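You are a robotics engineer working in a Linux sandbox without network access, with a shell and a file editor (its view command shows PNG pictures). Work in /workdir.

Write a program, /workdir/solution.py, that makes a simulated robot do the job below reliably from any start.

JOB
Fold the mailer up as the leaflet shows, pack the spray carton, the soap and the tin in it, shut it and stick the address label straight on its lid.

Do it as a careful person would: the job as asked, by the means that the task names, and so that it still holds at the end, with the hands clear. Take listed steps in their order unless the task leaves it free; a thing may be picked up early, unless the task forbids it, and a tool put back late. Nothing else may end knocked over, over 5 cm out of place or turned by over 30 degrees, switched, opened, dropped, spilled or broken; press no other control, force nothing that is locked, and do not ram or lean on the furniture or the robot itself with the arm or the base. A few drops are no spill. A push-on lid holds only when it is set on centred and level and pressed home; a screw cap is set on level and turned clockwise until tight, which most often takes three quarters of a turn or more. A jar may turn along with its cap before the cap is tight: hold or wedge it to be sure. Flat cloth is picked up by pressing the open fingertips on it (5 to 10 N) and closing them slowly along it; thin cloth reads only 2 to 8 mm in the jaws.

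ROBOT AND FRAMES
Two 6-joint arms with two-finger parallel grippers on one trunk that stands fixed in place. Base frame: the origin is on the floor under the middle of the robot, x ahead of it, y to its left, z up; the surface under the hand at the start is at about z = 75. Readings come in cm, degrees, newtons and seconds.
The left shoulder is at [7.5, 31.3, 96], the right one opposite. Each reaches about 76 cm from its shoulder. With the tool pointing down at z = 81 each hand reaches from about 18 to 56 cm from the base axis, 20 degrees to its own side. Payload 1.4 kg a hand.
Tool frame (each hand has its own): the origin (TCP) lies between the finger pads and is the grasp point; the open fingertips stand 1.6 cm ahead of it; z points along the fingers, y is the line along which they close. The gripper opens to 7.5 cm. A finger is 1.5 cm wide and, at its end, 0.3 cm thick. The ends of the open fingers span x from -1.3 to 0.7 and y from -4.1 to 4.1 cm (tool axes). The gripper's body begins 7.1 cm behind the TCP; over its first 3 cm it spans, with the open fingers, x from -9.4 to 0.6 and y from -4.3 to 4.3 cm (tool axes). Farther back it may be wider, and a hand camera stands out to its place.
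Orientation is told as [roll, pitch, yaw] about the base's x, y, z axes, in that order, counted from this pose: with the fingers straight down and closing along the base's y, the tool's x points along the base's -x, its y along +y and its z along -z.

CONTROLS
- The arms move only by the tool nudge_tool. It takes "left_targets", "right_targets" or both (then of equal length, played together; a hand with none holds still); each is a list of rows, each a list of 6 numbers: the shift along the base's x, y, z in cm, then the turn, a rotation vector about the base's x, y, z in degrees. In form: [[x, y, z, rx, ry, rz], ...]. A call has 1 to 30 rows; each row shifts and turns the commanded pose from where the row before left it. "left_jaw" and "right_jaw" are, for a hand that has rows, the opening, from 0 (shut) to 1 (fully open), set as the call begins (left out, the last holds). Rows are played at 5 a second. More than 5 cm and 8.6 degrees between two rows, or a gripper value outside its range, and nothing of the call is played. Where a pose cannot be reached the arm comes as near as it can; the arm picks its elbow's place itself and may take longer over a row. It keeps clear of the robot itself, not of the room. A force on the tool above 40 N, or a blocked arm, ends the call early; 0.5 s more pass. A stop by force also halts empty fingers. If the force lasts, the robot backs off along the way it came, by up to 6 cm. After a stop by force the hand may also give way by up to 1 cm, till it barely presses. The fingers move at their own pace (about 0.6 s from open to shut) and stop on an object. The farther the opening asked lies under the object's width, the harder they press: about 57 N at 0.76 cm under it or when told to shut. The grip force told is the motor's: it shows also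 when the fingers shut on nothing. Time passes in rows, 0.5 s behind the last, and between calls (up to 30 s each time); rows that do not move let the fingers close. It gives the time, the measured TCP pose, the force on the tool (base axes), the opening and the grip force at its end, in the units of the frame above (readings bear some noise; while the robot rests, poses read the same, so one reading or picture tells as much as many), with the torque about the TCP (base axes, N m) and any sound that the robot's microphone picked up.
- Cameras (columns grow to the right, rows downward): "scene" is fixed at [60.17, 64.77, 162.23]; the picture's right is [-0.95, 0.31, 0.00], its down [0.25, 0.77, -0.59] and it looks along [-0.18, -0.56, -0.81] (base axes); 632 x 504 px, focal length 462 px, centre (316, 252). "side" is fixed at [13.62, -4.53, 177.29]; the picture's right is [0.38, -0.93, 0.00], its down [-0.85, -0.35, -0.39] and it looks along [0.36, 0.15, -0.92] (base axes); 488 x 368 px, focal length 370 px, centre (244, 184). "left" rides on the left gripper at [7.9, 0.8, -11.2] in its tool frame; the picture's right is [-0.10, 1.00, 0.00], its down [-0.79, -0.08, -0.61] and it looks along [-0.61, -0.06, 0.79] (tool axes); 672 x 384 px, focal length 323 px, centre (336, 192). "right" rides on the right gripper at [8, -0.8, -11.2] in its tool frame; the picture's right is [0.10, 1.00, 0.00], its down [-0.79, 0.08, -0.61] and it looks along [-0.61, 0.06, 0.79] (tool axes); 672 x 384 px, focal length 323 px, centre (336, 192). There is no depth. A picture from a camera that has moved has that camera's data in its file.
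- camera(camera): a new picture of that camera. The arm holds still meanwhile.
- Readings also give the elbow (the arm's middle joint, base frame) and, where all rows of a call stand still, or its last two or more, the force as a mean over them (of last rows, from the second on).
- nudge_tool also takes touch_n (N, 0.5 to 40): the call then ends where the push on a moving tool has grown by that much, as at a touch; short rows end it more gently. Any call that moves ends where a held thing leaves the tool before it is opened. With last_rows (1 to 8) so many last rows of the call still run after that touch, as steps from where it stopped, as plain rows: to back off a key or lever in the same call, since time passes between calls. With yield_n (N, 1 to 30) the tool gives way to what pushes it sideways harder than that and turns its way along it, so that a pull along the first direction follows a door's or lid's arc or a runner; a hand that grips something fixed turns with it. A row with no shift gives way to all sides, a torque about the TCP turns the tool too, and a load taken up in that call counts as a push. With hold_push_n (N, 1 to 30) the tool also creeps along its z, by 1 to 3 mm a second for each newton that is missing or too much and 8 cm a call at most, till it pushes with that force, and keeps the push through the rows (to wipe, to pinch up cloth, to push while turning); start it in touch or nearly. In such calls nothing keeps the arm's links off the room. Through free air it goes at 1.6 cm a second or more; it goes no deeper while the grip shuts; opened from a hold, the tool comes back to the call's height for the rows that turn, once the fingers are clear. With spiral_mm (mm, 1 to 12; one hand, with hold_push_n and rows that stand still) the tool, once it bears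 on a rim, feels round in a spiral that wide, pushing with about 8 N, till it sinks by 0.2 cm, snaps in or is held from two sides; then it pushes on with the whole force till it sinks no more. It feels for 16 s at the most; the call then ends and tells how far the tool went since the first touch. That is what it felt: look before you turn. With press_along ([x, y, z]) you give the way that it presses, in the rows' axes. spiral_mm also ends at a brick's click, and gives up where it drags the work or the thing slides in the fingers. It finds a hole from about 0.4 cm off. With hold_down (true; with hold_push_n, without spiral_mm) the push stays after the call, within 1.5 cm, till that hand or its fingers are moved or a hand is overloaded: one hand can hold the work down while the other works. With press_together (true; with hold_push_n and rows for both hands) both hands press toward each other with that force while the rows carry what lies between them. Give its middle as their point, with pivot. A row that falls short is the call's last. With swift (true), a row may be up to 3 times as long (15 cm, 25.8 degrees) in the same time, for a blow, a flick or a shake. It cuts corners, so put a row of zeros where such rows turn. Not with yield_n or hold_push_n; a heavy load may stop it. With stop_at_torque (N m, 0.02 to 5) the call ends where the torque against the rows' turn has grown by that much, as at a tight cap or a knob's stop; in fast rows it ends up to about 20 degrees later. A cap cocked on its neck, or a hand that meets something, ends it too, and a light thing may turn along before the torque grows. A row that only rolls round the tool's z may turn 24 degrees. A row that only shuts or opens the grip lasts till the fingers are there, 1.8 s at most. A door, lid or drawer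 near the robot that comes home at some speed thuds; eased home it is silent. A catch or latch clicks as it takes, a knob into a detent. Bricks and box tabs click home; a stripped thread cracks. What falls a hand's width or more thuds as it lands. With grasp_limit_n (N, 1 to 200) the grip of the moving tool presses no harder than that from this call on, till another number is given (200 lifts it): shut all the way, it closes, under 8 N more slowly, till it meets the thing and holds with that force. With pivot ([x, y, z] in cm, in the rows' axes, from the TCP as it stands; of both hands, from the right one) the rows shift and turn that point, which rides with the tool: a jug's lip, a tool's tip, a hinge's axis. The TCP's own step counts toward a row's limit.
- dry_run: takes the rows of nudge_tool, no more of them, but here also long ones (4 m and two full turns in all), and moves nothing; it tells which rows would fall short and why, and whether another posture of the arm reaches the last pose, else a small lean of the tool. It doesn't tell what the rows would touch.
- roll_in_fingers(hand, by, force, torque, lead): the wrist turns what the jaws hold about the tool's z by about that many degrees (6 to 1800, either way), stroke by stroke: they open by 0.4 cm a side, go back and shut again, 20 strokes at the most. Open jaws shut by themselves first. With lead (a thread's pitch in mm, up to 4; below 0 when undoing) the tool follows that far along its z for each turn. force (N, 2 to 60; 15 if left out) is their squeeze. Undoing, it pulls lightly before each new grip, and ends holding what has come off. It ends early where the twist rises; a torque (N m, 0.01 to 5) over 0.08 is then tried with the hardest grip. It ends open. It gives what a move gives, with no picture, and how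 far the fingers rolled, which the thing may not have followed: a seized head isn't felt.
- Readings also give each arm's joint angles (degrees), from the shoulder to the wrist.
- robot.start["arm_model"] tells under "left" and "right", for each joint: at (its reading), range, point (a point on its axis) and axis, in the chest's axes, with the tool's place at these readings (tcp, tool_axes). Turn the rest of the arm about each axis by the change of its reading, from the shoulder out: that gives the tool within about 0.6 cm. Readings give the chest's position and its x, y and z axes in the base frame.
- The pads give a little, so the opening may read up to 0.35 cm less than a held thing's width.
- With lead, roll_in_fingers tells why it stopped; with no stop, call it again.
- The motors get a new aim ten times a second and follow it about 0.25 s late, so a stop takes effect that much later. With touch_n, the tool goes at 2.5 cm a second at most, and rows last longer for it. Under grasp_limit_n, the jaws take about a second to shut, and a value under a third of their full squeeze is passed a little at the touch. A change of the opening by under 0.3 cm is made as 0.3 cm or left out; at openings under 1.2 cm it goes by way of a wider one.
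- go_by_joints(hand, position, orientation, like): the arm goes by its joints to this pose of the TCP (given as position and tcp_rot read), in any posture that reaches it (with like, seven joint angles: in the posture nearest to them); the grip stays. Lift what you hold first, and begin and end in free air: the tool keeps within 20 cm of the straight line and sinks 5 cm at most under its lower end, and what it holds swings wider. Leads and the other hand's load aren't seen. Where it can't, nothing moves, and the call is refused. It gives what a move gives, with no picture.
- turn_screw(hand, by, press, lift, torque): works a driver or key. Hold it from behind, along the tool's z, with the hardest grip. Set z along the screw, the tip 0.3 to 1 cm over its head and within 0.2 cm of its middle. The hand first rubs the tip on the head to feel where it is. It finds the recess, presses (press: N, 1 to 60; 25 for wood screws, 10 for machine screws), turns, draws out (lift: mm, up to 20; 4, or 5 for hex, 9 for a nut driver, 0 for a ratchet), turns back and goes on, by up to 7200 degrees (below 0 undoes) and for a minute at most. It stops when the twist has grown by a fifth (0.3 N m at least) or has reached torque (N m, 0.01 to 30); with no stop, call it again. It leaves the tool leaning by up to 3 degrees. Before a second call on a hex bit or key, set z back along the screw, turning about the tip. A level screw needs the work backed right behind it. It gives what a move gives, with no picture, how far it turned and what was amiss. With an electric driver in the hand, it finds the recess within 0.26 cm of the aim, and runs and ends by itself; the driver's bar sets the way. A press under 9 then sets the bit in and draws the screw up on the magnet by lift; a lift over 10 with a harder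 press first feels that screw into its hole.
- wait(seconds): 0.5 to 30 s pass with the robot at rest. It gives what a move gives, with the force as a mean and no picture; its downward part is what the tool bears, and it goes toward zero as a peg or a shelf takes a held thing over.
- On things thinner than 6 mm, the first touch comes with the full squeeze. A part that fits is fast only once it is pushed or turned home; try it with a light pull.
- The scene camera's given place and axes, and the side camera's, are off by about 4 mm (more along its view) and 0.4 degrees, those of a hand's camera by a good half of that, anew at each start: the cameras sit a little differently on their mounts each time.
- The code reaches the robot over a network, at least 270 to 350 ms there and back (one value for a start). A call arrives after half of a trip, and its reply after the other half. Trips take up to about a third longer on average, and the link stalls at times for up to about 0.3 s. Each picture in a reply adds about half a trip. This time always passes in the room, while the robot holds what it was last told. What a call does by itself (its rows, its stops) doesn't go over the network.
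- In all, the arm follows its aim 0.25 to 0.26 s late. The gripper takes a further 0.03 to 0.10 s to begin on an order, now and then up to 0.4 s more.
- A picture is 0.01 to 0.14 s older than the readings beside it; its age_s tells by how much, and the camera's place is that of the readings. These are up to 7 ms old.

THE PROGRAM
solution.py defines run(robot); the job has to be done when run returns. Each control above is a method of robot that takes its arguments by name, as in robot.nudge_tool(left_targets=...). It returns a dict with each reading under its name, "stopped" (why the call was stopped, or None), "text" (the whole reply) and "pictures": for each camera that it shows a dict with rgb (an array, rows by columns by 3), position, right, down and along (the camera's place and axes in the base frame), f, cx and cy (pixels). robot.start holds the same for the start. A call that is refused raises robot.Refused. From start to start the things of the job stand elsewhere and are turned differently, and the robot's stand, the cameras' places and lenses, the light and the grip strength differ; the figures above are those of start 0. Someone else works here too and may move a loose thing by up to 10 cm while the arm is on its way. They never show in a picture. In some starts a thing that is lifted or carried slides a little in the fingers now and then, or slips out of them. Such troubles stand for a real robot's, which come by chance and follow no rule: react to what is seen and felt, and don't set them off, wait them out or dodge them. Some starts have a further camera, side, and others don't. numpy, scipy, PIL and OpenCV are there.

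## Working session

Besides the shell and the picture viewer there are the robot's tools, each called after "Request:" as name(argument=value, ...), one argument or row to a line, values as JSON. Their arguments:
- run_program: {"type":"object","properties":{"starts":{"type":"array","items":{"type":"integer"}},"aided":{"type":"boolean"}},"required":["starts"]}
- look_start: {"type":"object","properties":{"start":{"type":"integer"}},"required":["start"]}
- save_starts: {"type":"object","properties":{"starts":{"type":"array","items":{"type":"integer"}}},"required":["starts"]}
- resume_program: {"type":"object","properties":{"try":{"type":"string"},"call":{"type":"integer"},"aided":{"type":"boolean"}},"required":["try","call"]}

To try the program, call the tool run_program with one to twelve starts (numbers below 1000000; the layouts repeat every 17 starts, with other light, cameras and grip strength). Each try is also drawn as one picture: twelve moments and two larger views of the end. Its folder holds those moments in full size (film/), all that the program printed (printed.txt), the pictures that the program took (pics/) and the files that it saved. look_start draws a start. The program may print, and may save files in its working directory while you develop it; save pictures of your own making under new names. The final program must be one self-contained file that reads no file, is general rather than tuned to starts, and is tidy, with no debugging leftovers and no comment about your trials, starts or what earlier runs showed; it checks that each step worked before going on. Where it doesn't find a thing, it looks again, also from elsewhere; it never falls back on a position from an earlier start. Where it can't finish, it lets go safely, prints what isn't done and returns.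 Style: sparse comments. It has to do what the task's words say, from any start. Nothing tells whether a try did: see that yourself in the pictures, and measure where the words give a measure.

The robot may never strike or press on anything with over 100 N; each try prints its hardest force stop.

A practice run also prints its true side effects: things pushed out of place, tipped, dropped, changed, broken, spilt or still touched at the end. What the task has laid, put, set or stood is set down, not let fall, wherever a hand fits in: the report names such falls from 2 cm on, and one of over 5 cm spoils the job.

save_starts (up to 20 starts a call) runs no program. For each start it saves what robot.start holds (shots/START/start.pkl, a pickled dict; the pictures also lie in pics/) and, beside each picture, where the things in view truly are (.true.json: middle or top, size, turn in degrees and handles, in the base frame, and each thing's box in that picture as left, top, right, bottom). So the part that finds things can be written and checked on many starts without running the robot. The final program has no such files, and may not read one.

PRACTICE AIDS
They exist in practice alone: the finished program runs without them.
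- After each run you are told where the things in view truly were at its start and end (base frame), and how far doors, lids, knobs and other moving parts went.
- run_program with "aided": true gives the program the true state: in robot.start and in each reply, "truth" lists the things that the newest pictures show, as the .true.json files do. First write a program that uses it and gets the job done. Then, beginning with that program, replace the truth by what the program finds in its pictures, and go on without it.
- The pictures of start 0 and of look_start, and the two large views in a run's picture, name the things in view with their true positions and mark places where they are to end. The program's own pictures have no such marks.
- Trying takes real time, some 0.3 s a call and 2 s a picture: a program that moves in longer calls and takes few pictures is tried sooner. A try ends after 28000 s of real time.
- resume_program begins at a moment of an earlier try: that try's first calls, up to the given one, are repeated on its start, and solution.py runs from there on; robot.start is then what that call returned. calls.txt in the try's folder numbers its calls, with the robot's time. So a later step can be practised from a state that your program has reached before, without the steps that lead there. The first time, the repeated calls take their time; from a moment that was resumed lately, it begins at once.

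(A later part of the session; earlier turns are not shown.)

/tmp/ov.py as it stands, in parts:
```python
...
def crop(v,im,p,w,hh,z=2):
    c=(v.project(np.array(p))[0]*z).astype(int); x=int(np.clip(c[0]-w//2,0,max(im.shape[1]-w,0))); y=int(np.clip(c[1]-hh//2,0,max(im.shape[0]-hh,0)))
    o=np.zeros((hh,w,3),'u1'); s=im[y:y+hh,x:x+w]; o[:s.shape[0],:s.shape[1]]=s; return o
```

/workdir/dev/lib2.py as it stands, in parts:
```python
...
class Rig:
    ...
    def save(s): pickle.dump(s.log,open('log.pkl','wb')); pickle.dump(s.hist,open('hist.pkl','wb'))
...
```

Request:
run_program(
  starts=[273,275,285,286,287,277,282,284],
  aided=false,
)

```text
start 273: the program ran to its end; ended at 1019 s after 579 calls; force stops 0; side effects: none; picture: runs/129_start273/film.png
truly, at the start (base frame, cm): mailer middle [45.6, -1.1, 75.1], turned -65.0 degrees; spray carton middle [42.2, 31.2, 75.9], turned 37.0 degrees; mailer inside top [46.0, -1.0, 75.3], turned -65.0 degrees; soap middle [38.9, -32.6, 75.8], turned -35.0 degrees; tin middle [64.2, 30.2, 75.8], turned 52.0 degrees; address label middle [53.0, -43.1, 82.5], turned -59.0 degrees; mailer left front ear middle [32.4, 6.0, 75.1], turned to -0.0 degrees (shut 90.0, open 0.0); mailer left wall top middle [38.4, 14.4, 75.1], turned to 0.0 degrees (shut 90.0, open 0.0); mailer left outer wall middle [40.0, 10.9, 75.1], turned to -0.0 degrees (shut 90.0, open 0.0); mailer right front ear middle [42.5, -15.8, 75.1], turned to -0.0 degrees (shut 90.0, open 0.0); mailer left inner wall middle [36.9, 17.7, 75.1], turned to 0.0 degrees (shut 90.0, open 0.0); mailer front wall middle [37.4, -5.0, 75.1], turned to 0.0 degrees (shut 90.0, open 0.0); mailer left back ear middle [48.7, 13.5, 75.1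], turned to 0.0 degrees (shut 90.0, open 0.0); mailer right outer wall middle [51.2, -13.2, 75.1], turned to -0.0 degrees (shut 90.0, open 0.0); mailer right wall top middle [52.8, -16.6, 75.1], turned to 0.0 degrees (shut 90.0, open 0.0); mailer right inner wall middle [54.4, -20.0, 75.1], turned to 0.0 degrees (shut 90.0, open 0.0)
truly, at the end (base frame, cm): address label middle [40.8, -1.6, 82.0], turned -88.0 degrees; mailer left wall top middle [40.4, 10.1, 82.1], turned to 88.3 degrees (shut 90.0, open 0.0); mailer right wall top middle [40.9, -9.0, 82.1], turned to 88.7 degrees (shut 90.0, open 0.0); mailer right front ear middle [37.8, -9.0, 78.5], turned to 89.5 degrees (shut 90.0, open 0.0); mailer left outer wall middle [40.3, 10.4, 78.6], turned to 89.6 degrees (shut 90.0, open 0.0); mailer right outer wall middle [40.9, -9.3, 78.6], turned to 89.6 degrees (shut 90.0, open 0.0); mailer left lid wing middle [40.5, 9.3, 79.3], turned to 89.2 degrees (shut 90.0, open 0.0); mailer right lid wing middle [41.1, -8.2, 79.3], turned to 89.2 degrees (shut 90.0, open 0.0); mailer left inner wall middle [40.4, 9.7, 78.7], turned to 91.1 degrees (shut 90.0, open 0.0); mailer right inner wall middle [40.9, -8.6, 78.7], turned to 90.7 degrees (shut 90.0, open 0.0); mailer lid middle [40.7, 0.6, 81.8], turned to 91.4 degrees (shut 90.0, open 0.0); mailer front wall middle [35.0, 0.4, 78.6], turned to 89.4 degrees (shut 90.0, open 0.0); mailer tuck flap middle [35.3, 0.4, 78.5], turned to 88.2 degrees (shut 90.0, open 0.0); mailer back wall middle [46.2, 0.7, 78.6], turned to 91.0 degrees (shut 90.0, open 0.0); label feeder middle [56.7, -40.9, 78.7], turned -59.0 degrees
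truly, parts that move: mailer left front ear turns from 90 (shut) to 0 (open) degrees: -0 at the start, -1.5 to 172 on the way, 89.6 at the end; mailer left wall top turns from 90 (shut) to 0 (open) degrees: 0 at the start, 0 to 97.7 on the way, 88.3 at the end; mailer left outer wall turns from 90 (shut) to 0 (open) degrees: -0 at the start, -0 to 90.4 on the way, 89.6 at the end; mailer right front ear turns from 90 (shut) to 0 (open) degrees: -0 at the start, -1.7 to 172 on the way, 89.5 at the end; mailer left inner wall turns from 90 (shut) to 0 (open) degrees: 0 at the start, 0 to 110.5 on the way, 91.1 at the end; mailer front wall turns from 90 (shut) to 0 (open) degrees: 0 at the start, 0 to 135.2 on the way, 89.4 at the end; mailer left back ear turns from 90 (shut) to 0 (open) degrees: 0 at the start, 0 to 172 on the way, 89.5 at the end; mailer right outer wall turns from 90 (shut) to 0 (open) degrees: -0 at the start, -0.1 to 90.7 on the way, 89.6 at the end
The mailer is folded, packed, shut and labelled.

start 275: the program ran to its end; ended at 1199 s after 733 calls; force stops 0; side effects: none; picture: runs/129_start275/film.png
truly, at the start (base frame, cm): mailer middle [40.2, 9.3, 75.1], turned -89.0 degrees; spray carton middle [42.0, 47.9, 75.9], turned -149.0 degrees; mailer inside top [40.6, 9.3, 75.3], turned -89.0 degrees; soap middle [31.4, -19.2, 75.8], turned 57.0 degrees; tin middle [29.3, 31.5, 75.8], turned 24.0 degrees; address label middle [54.8, -23.6, 82.5], turned -67.0 degrees; mailer right front ear middle [31.5, -2.9, 75.1], turned to -0.0 degrees (shut 90.0, open 0.0); mailer left inner wall middle [39.7, 30.1, 75.1], turned to 0.0 degrees (shut 90.0, open 0.0); mailer left wall top middle [39.8, 26.3, 75.1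], turned to 0.0 degrees (shut 90.0, open 0.0); mailer left front ear middle [30.9, 21.1, 75.1], turned to -0.0 degrees (shut 90.0, open 0.0); mailer left outer wall middle [39.9, 22.6, 75.1], turned to -0.0 degrees (shut 90.0, open 0.0); mailer right wall top middle [40.6, -7.8, 75.1], turned to 0.0 degrees (shut 90.0, open 0.0); mailer right outer wall middle [40.5, -4.0, 75.1], turned to -0.0 degrees (shut 90.0, open 0.0); mailer right inner wall middle [40.6, -11.5, 75.1], turned to 0.0 degrees (shut 90.0, open 0.0); mailer front wall middle [31.1, 9.1, 75.1], turned to 0.0 degrees (shut 90.0, open 0.0); mailer left back ear middle [48.9, 21.5, 75.1], turned to 0.0 degrees (shut 90.0, open 0.0)
truly, at the end (base frame, cm): address label middle [40.8, -1.0, 82.0], turned -92.0 degrees; mailer right wall top middle [41.1, -8.6, 82.1], turned to 88.0 degrees (shut 90.0, open 0.0); mailer left wall top middle [41.5, 10.4, 82.1], turned to 87.6 degrees (shut 90.0, open 0.0); mailer left front ear middle [38.4, 10.5, 78.5], turned to 89.6 degrees (shut 90.0, open 0.0); mailer right outer wall middle [41.1, -8.9, 78.6], turned to 89.6 degrees (shut 90.0, open 0.0); mailer left outer wall middle [41.6, 10.8, 78.6], turned to 89.6 degrees (shut 90.0, open 0.0); mailer right lid wing middle [41.3, -7.8, 79.3], turned to 89.2 degrees (shut 90.0, open 0.0); mailer left lid wing middle [41.7, 9.6, 79.3], turned to 89.2 degrees (shut 90.0, open 0.0); mailer left inner wall middle [41.5, 10.0, 78.7], turned to 91.8 degrees (shut 90.0, open 0.0); mailer right inner wall middle [41.1, -8.2, 78.7], turned to 91.4 degrees (shut 90.0, open 0.0); mailer lid middle [41.4, 0.9, 81.8], turned to 91.5 degrees (shut 90.0, open 0.0); mailer front wall middle [35.6, 1.1, 78.6], turned to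 89.4 degrees (shut 90.0, open 0.0); mailer tuck flap middle [35.9, 1.0, 78.5], turned to 88.1 degrees (shut 90.0, open 0.0); label feeder middle [58.7, -21.9, 78.7], turned -67.0 degrees; mailer back wall middle [46.9, 0.8, 78.6], turned to 90.9 degrees (shut 90.0, open 0.0)
truly, parts that move: mailer right front ear turns from 90 (shut) to 0 (open) degrees: -0 at the start, -1.3 to 172 on the way, 89.5 at the end; mailer left inner wall turns from 90 (shut) to 0 (open) degrees: 0 at the start, 0 to 110.7 on the way, 91.8 at the end; mailer left wall top turns from 90 (shut) to 0 (open) degrees: 0 at the start, 0 to 92.1 on the way, 87.6 at the end; mailer left front ear turns from 90 (shut) to 0 (open) degrees: -0 at the start, -1.2 to 172 on the way, 89.6 at the end; mailer left outer wall turns from 90 (shut) to 0 (open) degrees: -0 at the start, -0 to 90.4 on the way, 89.6 at the end; mailer right wall top turns from 90 (shut) to 0 (open) degrees: 0 at the start, 0 to 95.4 on the way, 88 at the end; mailer right outer wall turns from 90 (shut) to 0 (open) degrees: -0 at the start, -0 to 90.7 on the way, 89.6 at the end; mailer right inner wall turns from 90 (shut) to 0 (open) degrees: 0 at the start, 0 to 110.9 on the way, 91.4 at the end
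The mailer is folded, packed, shut and labelled.

start 285: the program ran to its end; ended at 701 s after 409 calls; force stops 0; side effects: none; picture: runs/129_start285/film.png
truly, at the start (base frame, cm): mailer middle [43.5, -3.3, 75.1], turned -96.0 degrees; spray carton middle [43.5, 29.9, 75.9], turned -137.0 degrees; mailer inside top [43.9, -3.3, 75.3], turned -96.0 degrees; soap middle [67.0, -25.2, 75.8], turned 6.0 degrees; tin middle [62.4, 20.8, 75.8], turned 147.0 degrees; address label middle [61.2, -37.2, 82.5], turned -86.0 degrees; mailer left front ear middle [35.7, 9.5, 75.1], turned to -0.0 degrees (shut 90.0, open 0.0); mailer left outer wall middle [44.8, 10.0, 75.1], turned to -0.0 degrees (shut 90.0, open 0.0); mailer left wall top middle [45.1, 13.7, 75.1], turned to 0.0 degrees (shut 90.0, open 0.0); mailer front wall middle [34.4, -2.4, 75.1], turned to 0.0 degrees (shut 90.0, open 0.0); mailer left inner wall middle [45.5, 17.4, 75.1], turned to 0.0 degrees (shut 90.0, open 0.0); mailer left back ear middle [53.6, 7.8, 75.1], turned to 0.0 degrees (shut 90.0, open 0.0); mailer right front ear middle [33.4, -14.4, 75.1], turned to -0.0 degrees (shut 90.0, open 0.0); mailer back wall middle [52.6, -4.2, 75.1], turned to -0.0 degrees (shut 90.0, open 0.0); mailer right inner wall middle [41.5, -24.0, 75.1], turned to 0.0 degrees (shut 90.0, open 0.0); mailer right outer wall middle [42.2, -16.5, 75.1], turned to -0.0 degrees (shut 90.0, open 0.0)
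truly, at the end (base frame, cm): mailer middle [39.4, 3.0, 75.1], turned -96.0 degrees; spray carton middle [49.6, 36.8, 75.9], turned -127.0 degrees; mailer inside top [39.8, 3.0, 75.3], turned -96.0 degrees; soap middle [56.0, -23.2, 75.8], turned 9.0 degrees; tin middle [55.1, 28.3, 75.8], turned 154.0 degrees; address label middle [61.2, -37.2, 82.5], turned -86.0 degrees; mailer right wall top middle [38.0, -11.0, 80.9], turned to 37.5 degrees (shut 90.0, open 0.0); mailer right inner wall middle [38.3, -7.9, 82.6], turned to 68.0 degrees (shut 90.0, open 0.0); mailer left inner wall middle [41.5, 23.5, 76.5], turned to 22.4 degrees (shut 90.0, open 0.0); mailer right outer wall middle [38.2, -8.9, 77.9], turned to 51.4 degrees (shut 90.0, open 0.0); mailer left front ear middle [36.5, 12.4, 78.9], turned to 101.3 degrees (shut 90.0, open 0.0); mailer right front ear middle [34.7, -6.1, 78.9], turned to 89.4 degrees (shut 90.0, open 0.0); mailer left wall top middle [41.1, 20.0, 75.2], turned to 0.2 degrees (shut 90.0, open 0.0); mailer right back ear middle [44.5, -7.4, 79.3], turned to 81.3 degrees (shut 90.0, open 0.0); mailer right lid wing middle [52.3, -9.6, 84.2], turned to 0.0 degrees (shut 90.0, open 0.0); mailer left outer wall middle [40.7, 16.3, 75.2], turned to 0.4 degrees (shut 90.0, open 0.0)
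truly, parts that move: mailer left front ear turns from 90 (shut) to 0 (open) degrees: -0 at the start, -0 to 172 on the way, 101.3 at the end; mailer left outer wall turns from 90 (shut) to 0 (open) degrees: -0 at the start, -0 to 2.2 on the way, 0.4 at the end; mailer left wall top turns from 90 (shut) to 0 (open) degrees: 0 at the start, 0 to 12.4 on the way, 0.2 at the end; mailer front wall turns from 90 (shut) to 0 (open) degrees: 0 at the start, 0 to 133.7 on the way, 79.4 at the end; mailer left inner wall turns from 90 (shut) to 0 (open) degrees: 0 at the start, 0 to 52 on the way, 22.4 at the end; mailer left back ear turns from 90 (shut) to 0 (open) degrees: 0 at the start, 0 to 172 on the way, 84.6 at the end; mailer right front ear turns from 90 (shut) to 0 (open) degrees: -0 at the start, -1.6 to 172 on the way, 89.4 at the end; mailer back wall turns from 90 (shut) to 0 (open) degrees: -0 at the start, -0 to 92.4 on the way, 78.8 at the end
Stopped: the tabs did not click home. Not done: rolling in the side walls, packing the spray carton, packing the soap, packing the tin, shutting the lid, sticking the label on.

start 286: the program ran to its end; ended at 1040 s after 572 calls; force stops 0; side effects: none; picture: runs/129_start286/film.png
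truly, at the start (base frame, cm): mailer middle [37.9, 2.0, 75.1], turned -112.0 degrees; spray carton middle [50.5, 34.7, 75.9], turned 80.0 degrees; mailer inside top [38.3, 1.8, 75.3], turned -112.0 degrees; soap middle [38.9, -32.3, 75.8], turned 63.0 degrees; tin middle [60.3, 27.9, 75.8], turned -60.0 degrees; address label middle [54.1, -31.6, 82.5], turned -74.0 degrees; mailer left front ear middle [34.1, 16.5, 75.1], turned to -0.0 degrees (shut 90.0, open 0.0); mailer front wall middle [29.5, 5.4, 75.1], turned to 0.0 degrees (shut 90.0, open 0.0); mailer left outer wall middle [42.9, 14.3, 75.1], turned to -0.0 degrees (shut 90.0, open 0.0); mailer left wall top middle [44.3, 17.8, 75.1], turned to 0.0 degrees (shut 90.0, open 0.0); mailer right front ear middle [25.2, -5.8, 75.1], turned to -0.0 degrees (shut 90.0, open 0.0); mailer left inner wall middle [45.7, 21.3, 75.1], turned to 0.0 degrees (shut 90.0, open 0.0); mailer right wall top middle [31.6, -13.9, 75.1], turned to 0.0 degrees (shut 90.0, open 0.0); mailer right outer wall middle [33.0, -10.4, 75.1], turned to -0.0 degrees (shut 90.0, open 0.0); mailer right inner wall middle [30.2, -17.3, 75.1], turned to 0.0 degrees (shut 90.0, open 0.0); mailer left back ear middle [50.7, 9.8, 75.1], turned to 0.0 degrees (shut 90.0, open 0.0)
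truly, at the end (base frame, cm): address label middle [41.0, -1.9, 82.0], turned -90.0 degrees; mailer right wall top middle [40.7, -9.2, 82.1], turned to 87.5 degrees (shut 90.0, open 0.0); mailer left wall top middle [40.8, 9.8, 82.1], turned to 87.8 degrees (shut 90.0, open 0.0); mailer right front ear middle [37.6, -9.2, 78.5], turned to 89.5 degrees (shut 90.0, open 0.0); mailer right outer wall middle [40.7, -9.6, 78.6], turned to 89.6 degrees (shut 90.0, open 0.0); mailer left outer wall middle [40.8, 10.1, 78.6], turned to 89.6 degrees (shut 90.0, open 0.0); mailer right lid wing middle [40.9, -8.4, 79.3], turned to 89.2 degrees (shut 90.0, open 0.0); mailer left lid wing middle [41.0, 9.0, 79.3], turned to 89.2 degrees (shut 90.0, open 0.0); mailer right inner wall middle [40.7, -8.8, 78.7], turned to 91.9 degrees (shut 90.0, open 0.0); mailer left inner wall middle [40.8, 9.4, 78.7], turned to 91.6 degrees (shut 90.0, open 0.0); mailer lid middle [40.8, 0.3, 81.8], turned to 91.5 degrees (shut 90.0, open 0.0); mailer front wall middle [35.1, 0.3, 78.6], turned to 89.4 degrees (shut 90.0, open 0.0); mailer tuck flap middle [35.4, 0.3, 78.5], turned to 88.1 degrees (shut 90.0, open 0.0); mailer back wall middle [46.4, 0.3, 78.6], turned to 90.9 degrees (shut 90.0, open 0.0); label feeder middle [58.3, -30.5, 78.7], turned -74.0 degrees
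truly, parts that move: mailer left front ear turns from 90 (shut) to 0 (open) degrees: -0 at the start, -1.2 to 172 on the way, 89.6 at the end; mailer front wall turns from 90 (shut) to 0 (open) degrees: 0 at the start, 0 to 135 on the way, 89.4 at the end; mailer left outer wall turns from 90 (shut) to 0 (open) degrees: -0 at the start, -0.1 to 90.4 on the way, 89.6 at the end; mailer left wall top turns from 90 (shut) to 0 (open) degrees: 0 at the start, 0 to 97.9 on the way, 87.8 at the end; mailer right front ear turns from 90 (shut) to 0 (open) degrees: -0 at the start, -1.7 to 172 on the way, 89.5 at the end; mailer left inner wall turns from 90 (shut) to 0 (open) degrees: 0 at the start, 0 to 109.4 on the way, 91.6 at the end; mailer right wall top turns from 90 (shut) to 0 (open) degrees: 0 at the start, 0 to 93.6 on the way, 87.5 at the end; mailer right outer wall turns from 90 (shut) to 0 (open) degrees: -0 at the start, -0.1 to 90.7 on the way, 89.6 at the end
The mailer is folded, packed, shut and labelled.

start 287: the program ran to its end; ended at 1019 s after 571 calls; force stops 0; side effects: none; picture: runs/129_start287/film.png
truly, at the start (base frame, cm): mailer middle [40.2, -4.7, 75.1], turned -125.0 degrees; spray carton middle [35.8, 39.7, 75.9], turned 16.0 degrees; mailer inside top [40.6, -4.9, 75.3], turned -125.0 degrees; soap middle [38.8, -31.3, 75.8], turned -96.0 degrees; tin middle [61.6, 20.6, 75.8], turned -180.0 degrees; address label middle [63.5, -32.9, 82.5], turned -96.0 degrees; mailer right back ear middle [40.8, -19.7, 75.1], turned to 0.0 degrees (shut 90.0, open 0.0); mailer right outer wall middle [32.7, -15.6, 75.1], turned to -0.0 degrees (shut 90.0, open 0.0); mailer right wall top middle [30.5,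 -18.7, 75.1], turned to 0.0 degrees (shut 90.0, open 0.0); mailer right inner wall middle [28.4, -21.8, 75.1], turned to 0.0 degrees (shut 90.0, open 0.0); mailer left front ear middle [39.7, 10.3, 75.1], turned to -0.0 degrees (shut 90.0, open 0.0); mailer right lid wing middle [48.7, -24.2, 75.1], turned to 0.0 degrees (shut 90.0, open 0.0); mailer front wall middle [32.8, 0.5, 75.1], turned to 0.0 degrees (shut 90.0, open 0.0); mailer back wall middle [47.7, -9.9, 75.1], turned to -0.0 degrees (shut 90.0, open 0.0); mailer right front ear middle [26.0, -9.5, 75.1], turned to -0.0 degrees (shut 90.0, open 0.0); mailer lid middle [55.1, -15.0, 75.1], turned to -0.0 degrees (shut 90.0, open 0.0)
truly, at the end (base frame, cm): address label middle [41.3, -0.6, 82.0], turned -91.0 degrees; mailer left wall top middle [41.1, 10.9, 82.1], turned to 87.9 degrees (shut 90.0, open 0.0); mailer right wall top middle [41.2, -8.2, 82.1], turned to 89.5 degrees (shut 90.0, open 0.0); mailer right front ear middle [38.1, -8.2, 78.5], turned to 89.6 degrees (shut 90.0, open 0.0); mailer left front ear middle [37.9, 10.8, 78.5], turned to 89.6 degrees (shut 90.0, open 0.0); mailer left outer wall middle [41.1, 11.2, 78.6], turned to 89.6 degrees (shut 90.0, open 0.0); mailer right outer wall middle [41.2, -8.5, 78.6], turned to 89.6 degrees (shut 90.0, open 0.0); mailer left lid wing middle [41.2, 10.1, 79.3], turned to 89.2 degrees (shut 90.0, open 0.0); mailer right lid wing middle [41.4, -7.4, 79.3], turned to 89.9 degrees (shut 90.0, open 0.0); mailer left inner wall middle [41.1, 10.5, 78.7], turned to 91.5 degrees (shut 90.0, open 0.0); mailer right inner wall middle [41.2, -7.8, 78.7], turned to 89.9 degrees (shut 90.0, open 0.0); mailer lid middle [41.2, 1.3, 81.8], turned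 to 91.4 degrees (shut 90.0, open 0.0); mailer front wall middle [35.5, 1.3, 78.6], turned to 89.3 degrees (shut 90.0, open 0.0); mailer tuck flap middle [35.8, 1.3, 78.5], turned to 88.3 degrees (shut 90.0, open 0.0); mailer back wall middle [46.7, 1.4, 78.6], turned to 91.0 degrees (shut 90.0, open 0.0); label feeder middle [67.8, -33.4, 78.7], turned -96.0 degrees
truly, parts that move: mailer right back ear turns from 90 (shut) to 0 (open) degrees: 0 at the start, 0 to 172 on the way, 89.5 at the end; mailer right outer wall turns from 90 (shut) to 0 (open) degrees: -0 at the start, -0.1 to 90.7 on the way, 89.6 at the end; mailer right wall top turns from 90 (shut) to 0 (open) degrees: 0 at the start, 0 to 97.6 on the way, 89.5 at the end; mailer right inner wall turns from 90 (shut) to 0 (open) degrees: 0 at the start, 0 to 108.3 on the way, 89.9 at the end; mailer left front ear turns from 90 (shut) to 0 (open) degrees: -0 at the start, -0 to 172 on the way, 89.6 at the end; mailer right lid wing turns from 90 (shut) to 0 (open) degrees: 0 at the start, 0 to 165 on the way, 89.9 at the end; mailer front wall turns from 90 (shut) to 0 (open) degrees: 0 at the start, 0 to 133.8 on the way, 89.3 at the end; mailer back wall turns from 90 (shut) to 0 (open) degrees: -0 at the start, -0 to 92.4 on the way, 91 at the end
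The mailer is folded, packed, shut and labelled.

start 277: the program ran to its end; ended at 1203 s after 653 calls; force stops 0; side effects: none; picture: runs/129_start277/film.png
truly, at the start (base frame, cm): mailer middle [28.8, 15.5, 75.1], turned -114.0 degrees; spray carton middle [38.8, 46.6, 75.9], turned -67.0 degrees; mailer inside top [29.2, 15.3, 75.3], turned -114.0 degrees; soap middle [27.2, -19.9, 75.8], turned -86.0 degrees; tin middle [48.7, 30.7, 75.8], turned 78.0 degrees; address label middle [35.7, -27.0, 82.5], turned -96.0 degrees; mailer right wall top middle [21.7, -0.1, 75.1], turned to 0.0 degrees (shut 90.0, open 0.0); mailer right back ear middle [32.0, 0.8, 75.1], turned to 0.0 degrees (shut 90.0, open 0.0); mailer right outer wall middle [23.3, 3.3, 75.1], turned to -0.0 degrees (shut 90.0, open 0.0); mailer right inner wall middle [20.2, -3.5, 75.1], turned to 0.0 degrees (shut 90.0, open 0.0); mailer right lid wing middle [40.6, -2.2, 75.1], turned to 0.0 degrees (shut 90.0, open 0.0); mailer left outer wall middle [34.3, 27.6, 75.1], turned to -0.0 degrees (shut 90.0, open 0.0); mailer left wall top middle [35.8, 31.0, 75.1], turned to 0.0 degrees (shut 90.0, open 0.0); mailer left front ear middle [25.6, 30.1, 75.1], turned to -0.0 degrees (shut 90.0, open 0.0); mailer right front ear middle [15.7, 8.2, 75.1], turned to -0.0 degrees (shut 90.0, open 0.0); mailer left inner wall middle [37.4, 34.4, 75.1], turned to 0.0 degrees (shut 90.0, open 0.0)
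truly, at the end (base frame, cm): address label middle [41.1, -1.0, 82.0], turned -91.0 degrees; label feeder middle [40.0, -27.4, 78.7], turned -96.0 degrees; mailer right wall top middle [41.4, -8.5, 82.1], turned to 88.4 degrees (shut 90.0, open 0.0); mailer left wall top middle [41.4, 10.5, 82.1], turned to 88.1 degrees (shut 90.0, open 0.0); mailer right outer wall middle [41.4, -8.8, 78.6], turned to 89.6 degrees (shut 90.0, open 0.0); mailer left outer wall middle [41.4, 10.9, 78.6], turned to 89.6 degrees (shut 90.0, open 0.0); mailer right lid wing middle [41.5, -7.7, 79.3], turned to 89.2 degrees (shut 90.0, open 0.0); mailer left lid wing middle [41.5, 9.8, 79.3], turned to 89.2 degrees (shut 90.0, open 0.0); mailer right inner wall middle [41.4, -8.1, 78.7], turned to 91.0 degrees (shut 90.0, open 0.0); mailer left inner wall middle [41.4, 10.2, 78.7], turned to 91.3 degrees (shut 90.0, open 0.0); mailer lid middle [41.4, 1.0, 81.8], turned to 91.5 degrees (shut 90.0, open 0.0); mailer front wall middle [35.7, 1.0, 78.6], turned to 89.4 degrees (shut 90.0, open 0.0); mailer tuck flap middle [36.0, 1.0, 78.5], turned to 88.1 degrees (shut 90.0, open 0.0); mailer back wall middle [47.0, 1.0, 78.6], turned to 90.9 degrees (shut 90.0, open 0.0); mailer leaflet middle [75.0, 7.8, 88.3], turned -90.0 degrees
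truly, parts that move: mailer right wall top turns from 90 (shut) to 0 (open) degrees: 0 at the start, 0 to 98.8 on the way, 88.4 at the end; mailer right back ear turns from 90 (shut) to 0 (open) degrees: 0 at the start, -0.1 to 172 on the way, 89.5 at the end; mailer right outer wall turns from 90 (shut) to 0 (open) degrees: -0 at the start, -0 to 90.4 on the way, 89.6 at the end; mailer right inner wall turns from 90 (shut) to 0 (open) degrees: 0 at the start, 0 to 109.6 on the way, 91 at the end; mailer right lid wing turns from 90 (shut) to 0 (open) degrees: 0 at the start, 0 to 164.3 on the way, 89.2 at the end; mailer left outer wall turns from 90 (shut) to 0 (open) degrees: -0 at the start, -0 to 90.4 on the way, 89.6 at the end; mailer left wall top turns from 90 (shut) to 0 (open) degrees: 0 at the start, 0 to 97.8 on the way, 88.1 at the end; mailer left front ear turns from 90 (shut) to 0 (open) degrees: -0 at the start, -3 to 172 on the way, 89.6 at the end
The mailer is folded, packed, shut and labelled.

start 282: the program ran to its end; ended at 1043 s after 595 calls; force stops 1, the hardest at 40 N; side effects: none; picture: runs/129_start282/film.png
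truly, at the start (base frame, cm): mailer middle [29.0, 2.5, 75.1], turned -112.0 degrees; spray carton middle [53.5, 31.6, 75.9], turned 167.0 degrees; mailer inside top [29.3, 2.4, 75.3], turned -112.0 degrees; soap middle [21.7, -29.3, 75.8], turned 73.0 degrees; tin middle [26.9, 31.8, 75.8], turned 62.0 degrees; address label middle [36.8, -28.7, 82.5], turned -71.0 degrees; mailer right back ear middle [32.7, -12.0, 75.1], turned to 0.0 degrees (shut 90.0, open 0.0); mailer right wall top middle [22.5, -13.3, 75.1], turned to 0.0 degrees (shut 90.0, open 0.0); mailer right outer wall middle [23.9, -9.8, 75.1], turned to -0.0 degrees (shut 90.0, open 0.0); mailer right inner wall middle [21.1, -16.7, 75.1], turned to 0.0 degrees (shut 90.0, open 0.0); mailer right lid wing middle [41.4, -14.7, 75.1], turned to 0.0 degrees (shut 90.0, open 0.0); mailer left front ear middle [25.2, 17.0, 75.1], turned to -0.0 degrees (shut 90.0, open 0.0); label feeder middle [40.8, -27.3, 78.7], turned -71.0 degrees; mailer left outer wall middle [34.0, 14.8, 75.1], turned to -0.0 degrees (shut 90.0, open 0.0); mailer left wall top middle [35.4, 18.3, 75.1], turned to 0.0 degrees (shut 90.0, open 0.0); mailer left inner wall middle [36.8, 21.8, 75.1], turned to 0.0 degrees (shut 90.0, open 0.0)
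truly, at the end (base frame, cm): address label middle [41.0, -1.2, 82.0], turned -91.0 degrees; label feeder middle [40.8, -27.3, 78.7], turned -71.0 degrees; mailer right wall top middle [40.6, -9.0, 82.1], turned to 88.9 degrees (shut 90.0, open 0.0); mailer left wall top middle [40.8, 10.0, 82.1], turned to 87.4 degrees (shut 90.0, open 0.0); mailer right outer wall middle [40.5, -9.3, 78.6], turned to 89.6 degrees (shut 90.0, open 0.0); mailer right lid wing middle [40.7, -8.2, 79.3], turned to 89.2 degrees (shut 90.0, open 0.0); mailer right inner wall middle [40.6, -8.6, 78.7], turned to 90.5 degrees (shut 90.0, open 0.0); mailer left outer wall middle [40.8, 10.4, 78.6], turned to 89.6 degrees (shut 90.0, open 0.0); mailer left lid wing middle [40.9, 9.2, 79.3], turned to 89.2 degrees (shut 90.0, open 0.0); mailer left inner wall middle [40.8, 9.7, 78.7], turned to 92.0 degrees (shut 90.0, open 0.0); mailer lid middle [40.7, 0.5, 81.8], turned to 91.4 degrees (shut 90.0, open 0.0); mailer front wall middle [35.0, 0.6, 78.6], turned to 89.3 degrees (shut 90.0, open 0.0); mailer tuck flap middle [35.3, 0.6, 78.5], turned to 88.2 degrees (shut 90.0, open 0.0); mailer back wall middle [46.2, 0.4, 78.6], turned to 91.0 degrees (shut 90.0, open 0.0); mailer leaflet middle [74.9, 14.1, 88.3], turned -89.0 degrees
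truly, parts that move: mailer right back ear turns from 90 (shut) to 0 (open) degrees: 0 at the start, -0.1 to 172 on the way, 89.5 at the end; mailer right wall top turns from 90 (shut) to 0 (open) degrees: 0 at the start, 0 to 98 on the way, 88.9 at the end; mailer right outer wall turns from 90 (shut) to 0 (open) degrees: -0 at the start, -0 to 90.4 on the way, 89.6 at the end; mailer right inner wall turns from 90 (shut) to 0 (open) degrees: 0 at the start, 0 to 111.4 on the way, 90.5 at the end; mailer right lid wing turns from 90 (shut) to 0 (open) degrees: 0 at the start, 0 to 164.9 on the way, 89.2 at the end; mailer left front ear turns from 90 (shut) to 0 (open) degrees: -0 at the start, -2.2 to 172 on the way, 89.6 at the end; mailer left outer wall turns from 90 (shut) to 0 (open) degrees: -0 at the start, -0.2 to 90.5 on the way, 89.6 at the end; mailer left wall top turns from 90 (shut) to 0 (open) degrees: 0 at the start, 0 to 97.6 on the way, 87.4 at the end
The mailer is folded, packed, shut and labelled.

start 284: the program ran to its end; ended at 1054 s after 608 calls; force stops 0; side effects: none; picture: runs/129_start284/film.png
truly, at the start (base frame, cm): mailer middle [28.2, 0.6, 75.1], turned -75.0 degrees; spray carton middle [36.5, 25.9, 75.9], turned -23.0 degrees; mailer inside top [28.6, 0.7, 75.3], turned -75.0 degrees; soap middle [49.7, -15.4, 75.8], turned 119.0 degrees; tin middle [35.9, 42.2, 75.8], turned 61.0 degrees; address label middle [35.2, -30.3, 82.5], turned -102.0 degrees; mailer left back ear middle [33.7, 14.5, 75.1], turned to 0.0 degrees (shut 90.0, open 0.0); mailer left lid wing middle [42.7, 16.1, 75.1], turned to 0.0 degrees (shut 90.0, open 0.0); mailer left wall top middle [23.8, 17.1, 75.1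], turned to 0.0 degrees (shut 90.0, open 0.0); mailer left outer wall middle [24.8, 13.4, 75.1], turned to -0.0 degrees (shut 90.0, open 0.0); mailer left inner wall middle [22.8, 20.7, 75.1], turned to 0.0 degrees (shut 90.0, open 0.0); mailer right front ear middle [22.6, -13.3, 75.1], turned to -0.0 degrees (shut 90.0, open 0.0); mailer right outer wall middle [31.6, -12.3, 75.1], turned to -0.0 degrees (shut 90.0, open 0.0); mailer front wall middle [19.4, -1.8, 75.1], turned to 0.0 degrees (shut 90.0, open 0.0); mailer right wall top middle [32.6, -15.9, 75.1], turned to 0.0 degrees (shut 90.0, open 0.0); mailer back wall middle [37.0, 2.9, 75.1], turned to -0.0 degrees (shut 90.0, open 0.0)
truly, at the end (base frame, cm): address label middle [41.4, -0.7, 82.0], turned -92.0 degrees; mailer left wall top middle [41.6, 10.6, 82.1], turned to 86.5 degrees (shut 90.0, open 0.0); mailer right wall top middle [41.1, -8.4, 82.1], turned to 87.9 degrees (shut 90.0, open 0.0); label feeder middle [39.4, -31.1, 78.7], turned -102.0 degrees; mailer left front ear middle [38.5, 10.7, 78.5], turned to 89.6 degrees (shut 90.0, open 0.0); mailer left outer wall middle [41.6, 11.0, 78.6], turned to 89.6 degrees (shut 90.0, open 0.0); mailer right outer wall middle [41.1, -8.7, 78.6], turned to 89.6 degrees (shut 90.0, open 0.0); mailer left lid wing middle [41.8, 9.9, 79.3], turned to 89.2 degrees (shut 90.0, open 0.0); mailer left inner wall middle [41.6, 10.3, 78.7], turned to 92.9 degrees (shut 90.0, open 0.0); mailer right lid wing middle [41.3, -7.6, 79.3], turned to 89.2 degrees (shut 90.0, open 0.0); mailer right inner wall middle [41.2, -8.0, 78.7], turned to 91.5 degrees (shut 90.0, open 0.0); mailer lid middle [41.4, 1.1, 81.8], turned to 91.5 degrees (shut 90.0, open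 0.0); mailer front wall middle [35.7, 1.3, 78.6], turned to 89.4 degrees (shut 90.0, open 0.0); mailer tuck flap middle [36.0, 1.3, 78.5], turned to 88.1 degrees (shut 90.0, open 0.0); mailer back wall middle [47.0, 1.0, 78.6], turned to 90.9 degrees (shut 90.0, open 0.0); mailer leaflet middle [69.4, 4.0, 88.3], turned -91.0 degrees
truly, parts that move: mailer left back ear turns from 90 (shut) to 0 (open) degrees: 0 at the start, -0.1 to 172 on the way, 89.5 at the end; mailer left lid wing turns from 90 (shut) to 0 (open) degrees: 0 at the start, -0.5 to 164 on the way, 89.2 at the end; mailer left wall top turns from 90 (shut) to 0 (open) degrees: 0 at the start, 0 to 97 on the way, 86.5 at the end; mailer left outer wall turns from 90 (shut) to 0 (open) degrees: -0 at the start, -0.3 to 90.4 on the way, 89.6 at the end; mailer left inner wall turns from 90 (shut) to 0 (open) degrees: 0 at the start, 0 to 110.2 on the way, 92.9 at the end; mailer right front ear turns from 90 (shut) to 0 (open) degrees: -0 at the start, -2.7 to 172 on the way, 89.5 at the end; mailer right outer wall turns from 90 (shut) to 0 (open) degrees: -0 at the start, -0 to 90.4 on the way, 89.6 at the end; mailer front wall turns from 90 (shut) to 0 (open) degrees: 0 at the start, 0 to 136 on the way, 89.4 at the end
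The mailer is folded, packed, shut and labelled.
```

View /workdir/runs/129_start285/film.png

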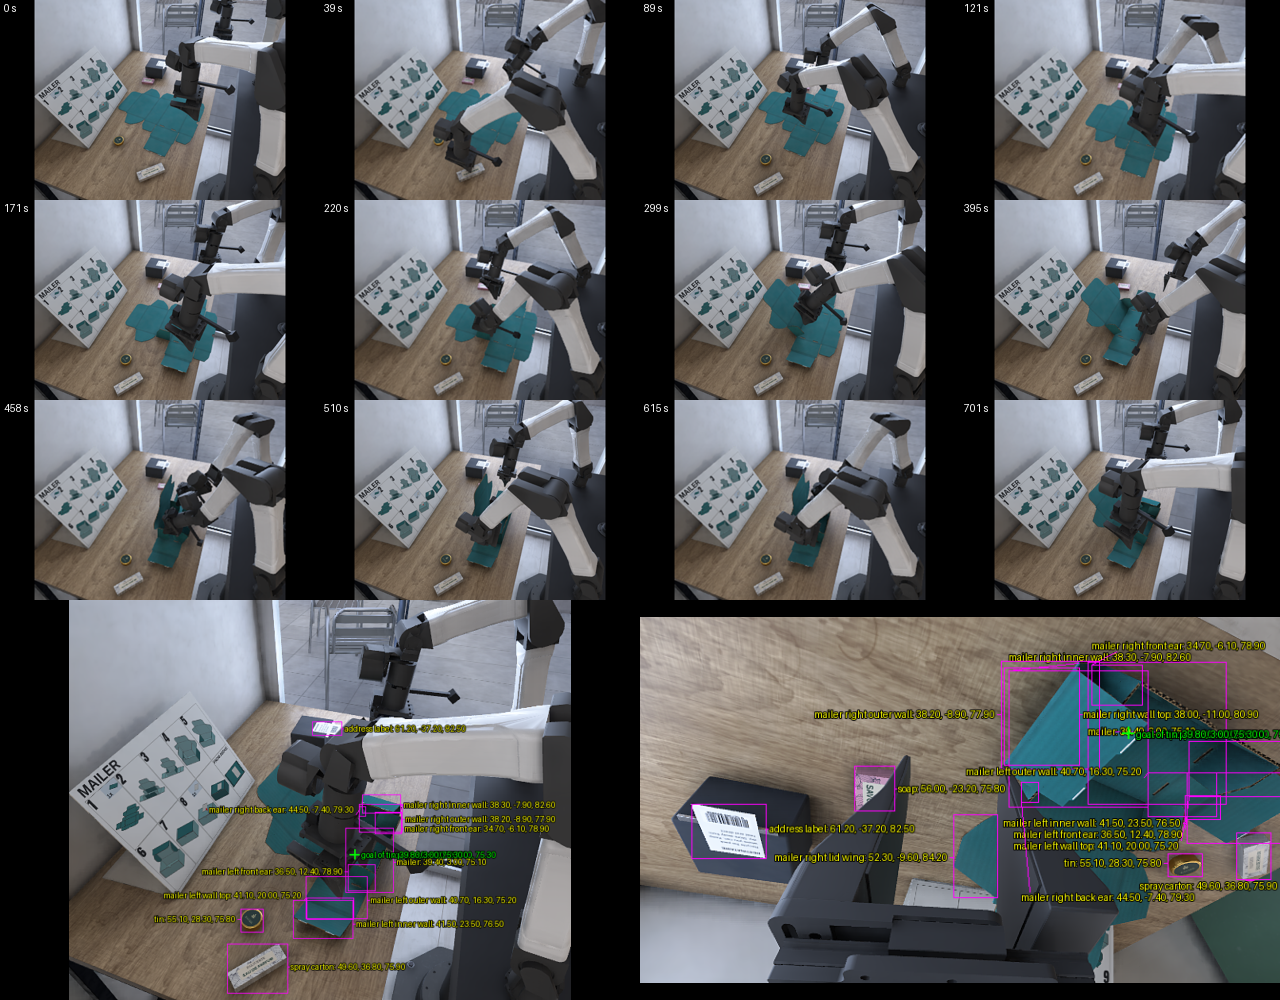

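```bash
cd /workdir/runs/129_start285; ls; ls pics | tail -40; wc -l calls.txt; sed -n 270,345p calls.txt | cut -c1-220
```

```text
calls.txt
film
film.png
pics
printed.txt
solution.py
276_scene.json
276_scene.png
277_side.json
277_side.png
278_left.json
278_left.png
279_right.json
279_right.png
304_scene.json
304_scene.png
305_side.json
305_side.png
306_left.json
306_left.png
307_right.json
307_right.png
318_scene.json
318_scene.png
319_side.json
319_side.png
320_left.json
320_left.png
321_right.json
321_right.png
332_scene.json
332_scene.png
333_side.json
333_side.png
334_left.json
334_left.png
335_right.json
335_right.png
346_scene.json
346_scene.png
347_side.json
347_side.png
348_left.json
348_left.png
349_right.json
349_right.png
409 calls.txt
270 467.2 s nudge_tool
271 470.1 s nudge_tool
272 471.5 s nudge_tool
273 471.8 s camera
274 472.4 s camera
275 472.9 s camera
276 473.4 s camera
277 477.6 s nudge_tool
278 479.9 s nudge_tool
279 481.3 s nudge_tool
280 482.8 s nudge_tool
281 484.0 s nudge_tool
282 485.8 s nudge_tool
283 487.0 s nudge_tool
284 489.7 s nudge_tool
285 490.7 s nudge_tool
286 494.4 s nudge_tool
287 494.7 s camera
288 495.2 s camera
289 495.7 s camera
290 496.2 s camera
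291 498.4 s nudge_tool
292 499.6 s nudge_tool
293 500.8 s nudge_tool
294 502.1 s nudge_tool
295 503.3 s nudge_tool
296 504.5 s nudge_tool
297 505.7 s nudge_tool
298 507.0 s nudge_tool
299 508.2 s nudge_tool
300 509.4 s nudge_tool
301 509.7 s camera
302 510.3 s camera
303 510.8 s camera
304 511.3 s camera
305 513.4 s nudge_tool
306 514.6 s nudge_tool
307 515.8 s nudge_tool
308 517.0 s nudge_tool
309 518.3 s nudge_tool
310 519.5 s nudge_tool
311 520.7 s nudge_tool
312 521.9 s nudge_tool
313 523.1 s nudge_tool
314 524.4 s nudge_tool
315 524.7 s camera
316 525.2 s camera
317 525.7 s camera
318 526.2 s camera
319 531.1 s nudge_tool
320 533.6 s nudge_tool
321 535.2 s nudge_tool
322 538.2 s nudge_tool
323 539.7 s nudge_tool
324 542.1 s nudge_tool
325 543.5 s nudge_tool
326 544.8 s nudge_tool
327 547.1 s nudge_tool
328 549.6 s nudge_tool
329 550.7 s nudge_tool
330 552.2 s nudge_tool
331 553.2 s nudge_tool
332 555.0 s nudge_tool
333 558.3 s nudge_tool
334 560.1 s nudge_tool
335 561.3 s nudge_tool
336 563.8 s nudge_tool
337 565.4 s nudge_tool
338 566.9 s nudge_tool
339 568.1 s nudge_tool
340 569.9 s nudge_tool
341 573.1 s nudge_tool
342 575.0 s nudge_tool
343 576.2 s nudge_tool
344 578.6 s nudge_tool
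345 580.3 s nudge_tool
```

```bash
cd /workdir/runs/129_start285; python3 - <<'E'
from PIL import Image
rows=[(304,305,306,307),(318,319,320,321),(332,333,334,335),(346,347,348,349)]
import glob
W=Image.new('RGB',(1500,1500))
for r,row in enumerate(rows):
    a=Image.open(glob.glob(f'pics/{row[1]}_*.png')[0]); b=Image.open(glob.glob(f'pics/{row[3]}_*.png')[0]); c=Image.open(glob.glob(f'pics/{row[2]}_*.png')[0])
    W.paste(a.crop((120,60,360,300)).resize((370,370)),(0,r*375)); W.paste(b.resize((600,343)),(375,r*375)); W.paste(c.resize((520,297)),(980,r*375))
W.save('/tmp/m.png')
E
ls film; cat /workdir/dev/h.py | head -80; cat /tmp/stub.py
```

```text
00_0s.png
01_39s.png
02_89s.png
03_121s.png
04_171s.png
05_220s.png
06_299s.png
07_395s.png
08_458s.png
09_510s.png
10_615s.png
11_701s.png
"""Dev harness: builds /tmp/main.py from dev/src, logs, checkpoints, resumes."""
import sys,os,glob,pickle,copy,re,types,json,time,traceback,numpy as np
np.set_printoptions(precision=2,suppress=True,linewidth=170)
def source(): return '\n'.join(open(f).read() for f in sorted(glob.glob('/workdir/dev/src/*.py')))
M=types.ModuleType('main'); sys.modules['main']=M
for f in sorted(glob.glob('/workdir/dev/src/*.py')): exec(compile(open(f).read(),f,'exec'),M.__dict__)
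NAMES={'front wall':'front','back wall':'back','lid':'lid','tuck flap':'tuck'}
for w,sg in(('left',1),('right',-1)):
    for a,b in(('front ear','front ear'),('back ear','back ear'),('lid wing','wing'),('outer wall','outer'),('wall top','top'),('inner wall','inner')): NAMES[f'{w} {a}']=(b,sg)
def short(k): return k if isinstance(k,str) else 'lr'[k[1]<0]+''.join(w[0] for w in k[0].split()[:-1])+k[0].split()[-1][:3]
_let=M.Watcher.let_go
def let_go(g):
    if isinstance(g.robot,Spy): g.robot.say('== let go call',g.robot.n,'|',g.robot.state())
    _let(g)
M.Watcher.let_go=let_go
def true_pose(T):
    if 'mailer' not in T: return {}
    m=T['mailer']; p=dict(x=m['centre'][0],y=m['centre'][1],yaw=M.wrap(m['yaw']+90))
    for n,t in T.items():
        if 'now' in t and n[7:] in NAMES: p[NAMES[n[7:]]]=t['now']
    return p
class Spy:
    def __init__(s,robot,n=0):
        s.robot=robot; s.n=n; s.T={}; s.age={}; s.shown={}; s.f=open('o.txt','w'); s.log=[]; s.start=robot.start; s.Refused=robot.Refused; s.take(robot.start,True); s.t0=time.time(); s.tp=0
    def say(s,*a): print(*a,file=s.f); s.f.flush()
    def take(s,r,first=False):
        extra=[l[:170] for l in r['text'].split('\n') if not re.match(r't:|taken|left_|right_|chest|truth|stops so far|.*joints allow',l)]
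        if extra and not first: s.say('   !!',s.n,extra)
        for t in r.get('truth') or []: s.T[t['name']]=t; s.age[t['name']]=s.n
        s.t=r.get('t',getattr(s,'t',0)); return r
    def __getattr__(s,name):
        def call(**k):
            t=time.time(); r=getattr(s.robot,name)(**k); s.n+=1; s.tp+=(time.time()-t)*(name=='camera'); return s.take(r)
        return call
    def state(s):
        p=true_pose(s.T); new={short(k):round(v) for k,v in p.items() if k not in('x','y','yaw')}; old=s.__dict__.get('stated',{}); s.stated=new
        return ' '.join(f'{k}={v}' for k,v in sorted(new.items()) if abs(v-old.get(k,0))>1)+(f" @{p['x']},{p['y']},{round(p['yaw'])}" if p else '')
    def changes(s):
        p=true_pose(s.T); new={short(k):round(v) for k,v in p.items() if k not in('x','y','yaw')}
        if p: new['@']=(p['x'],p['y'],round(p['yaw']),s.T['mailer']['tilt'])
        out=' '.join(f'{k}={v}' for k,v in sorted(new.items()) if v!=s.shown.get(k,0)); s.shown=new
        return out
def line():
    return [f.lineno for f in traceback.extract_stack() if '/src/' in f.filename and 'c_rig' not in f.filename][-1:] or [0]
def light(g): return types.SimpleNamespace(arms=copy.deepcopy(g.arms),bias=copy.deepcopy(g.bias),last={k:v for k,v in g.last.items() if k not in('pictures','text','truth')})
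_play,_grip,_View=M.Rig.play,M.Rig.grip,M.View.__init__
def play(g,ways,*a,**k):
    ok=_play(g,ways,*a,**k); spy=g.robot
    if isinstance(spy,Spy):
        c=spy.changes()
        for h in ways:
            if 'leant' in g.last['text'] and h==list(ways)[0]: g.look(*g.fixed)
            spy.say(f'#{spy.n} L{line()[0] if line() else 0}',h[0],np.round(g.aim(h)[0],1),'e',np.round(g.tip(h)-g.aim(h)[0],1),'F',np.round(g.axes.T@g.last[h+'_wrist_force']).astype(int),'g',g.gap(h),'|',c); c=''
    return ok
def grip(g,h,*a,**k):
    r=_grip(g,h,*a,**k)
    if isinstance(g.robot,Spy): g.robot.say(f'#{g.robot.n} grip',h[0],r,g.last[h+'_grip_force'],g.robot.changes())
    return r
def view(v,name,picture,g):
    _View(v,name,picture,g); spy=getattr(g,'robot',None)
    if isinstance(spy,Spy): v.n=spy.n; spy.log.append(dict(n=spy.n,name=name,pic={k:x for k,x in picture.items() if k!='rgb'},rig=light(g),T=dict(spy.T),age=dict(spy.age),mailer=copy.deepcopy(getattr(g,'mailer',None))))
M.Rig.play,M.Rig.grip,M.View.__init__=play,grip,view
_locate,_find=M.Watcher.locate,M.Watcher.find
def locate(g,*a,**k):
    m=_locate(g,*a,**k); spy=g.robot
    if isinstance(spy,Spy):
        p=true_pose(spy.T); off=' '.join(f'{short(k)}:{m[k]:.0f}/{v:.0f}' for k,v in p.items() if k not in('x','y','yaw') and abs(m[k]-v)>5)
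        if p.get('front',0)>76 and not g.firm: off+=f" | F {m['front']:.1f}/{p['front']} B {m['back']:.1f}/{p['back']}"
        spy.say(f'  @{spy.n} L{line()[0]} at',np.round([m['x'],m['y'],m['yaw']],1),'err',np.round([m[k]-p.get(k,m[k]) for k in('x','y','yaw')],1),m.support[0],round(m.support[1],2),off)
    return m
def find(g,kind,*a,**k):
    m=_find(g,kind,*a,**k); spy=g.robot
    if isinstance(spy,Spy):
        t=spy.T.get(kind.name); spy.say(f'  @{spy.n} {kind.name[:5]}',np.round([m['x'],m['y'],m['yaw']],1),'err',t and np.round([m['x']-t['centre'][0],m['y']-t['centre'][1],M.wrap(m['yaw']-t['yaw']-90*(kind is M.Label),180)*(kind is not M.Tin)],1),m.support[0],round(m.support[1],2))
    return m
M.Watcher.locate,M.Watcher.find=locate,find
_see=M.Labeller.see_label
def see(g,*a):
    m=_see(g,*a); spy=g.robot
    if isinstance(spy,Spy):
import sys; sys.path.insert(0,'/workdir/dev'); import h
def run(robot):
    h.drive(robot,blind=int(robot.start['pictures']['scene']['rgb'].sum())%2==0)
```

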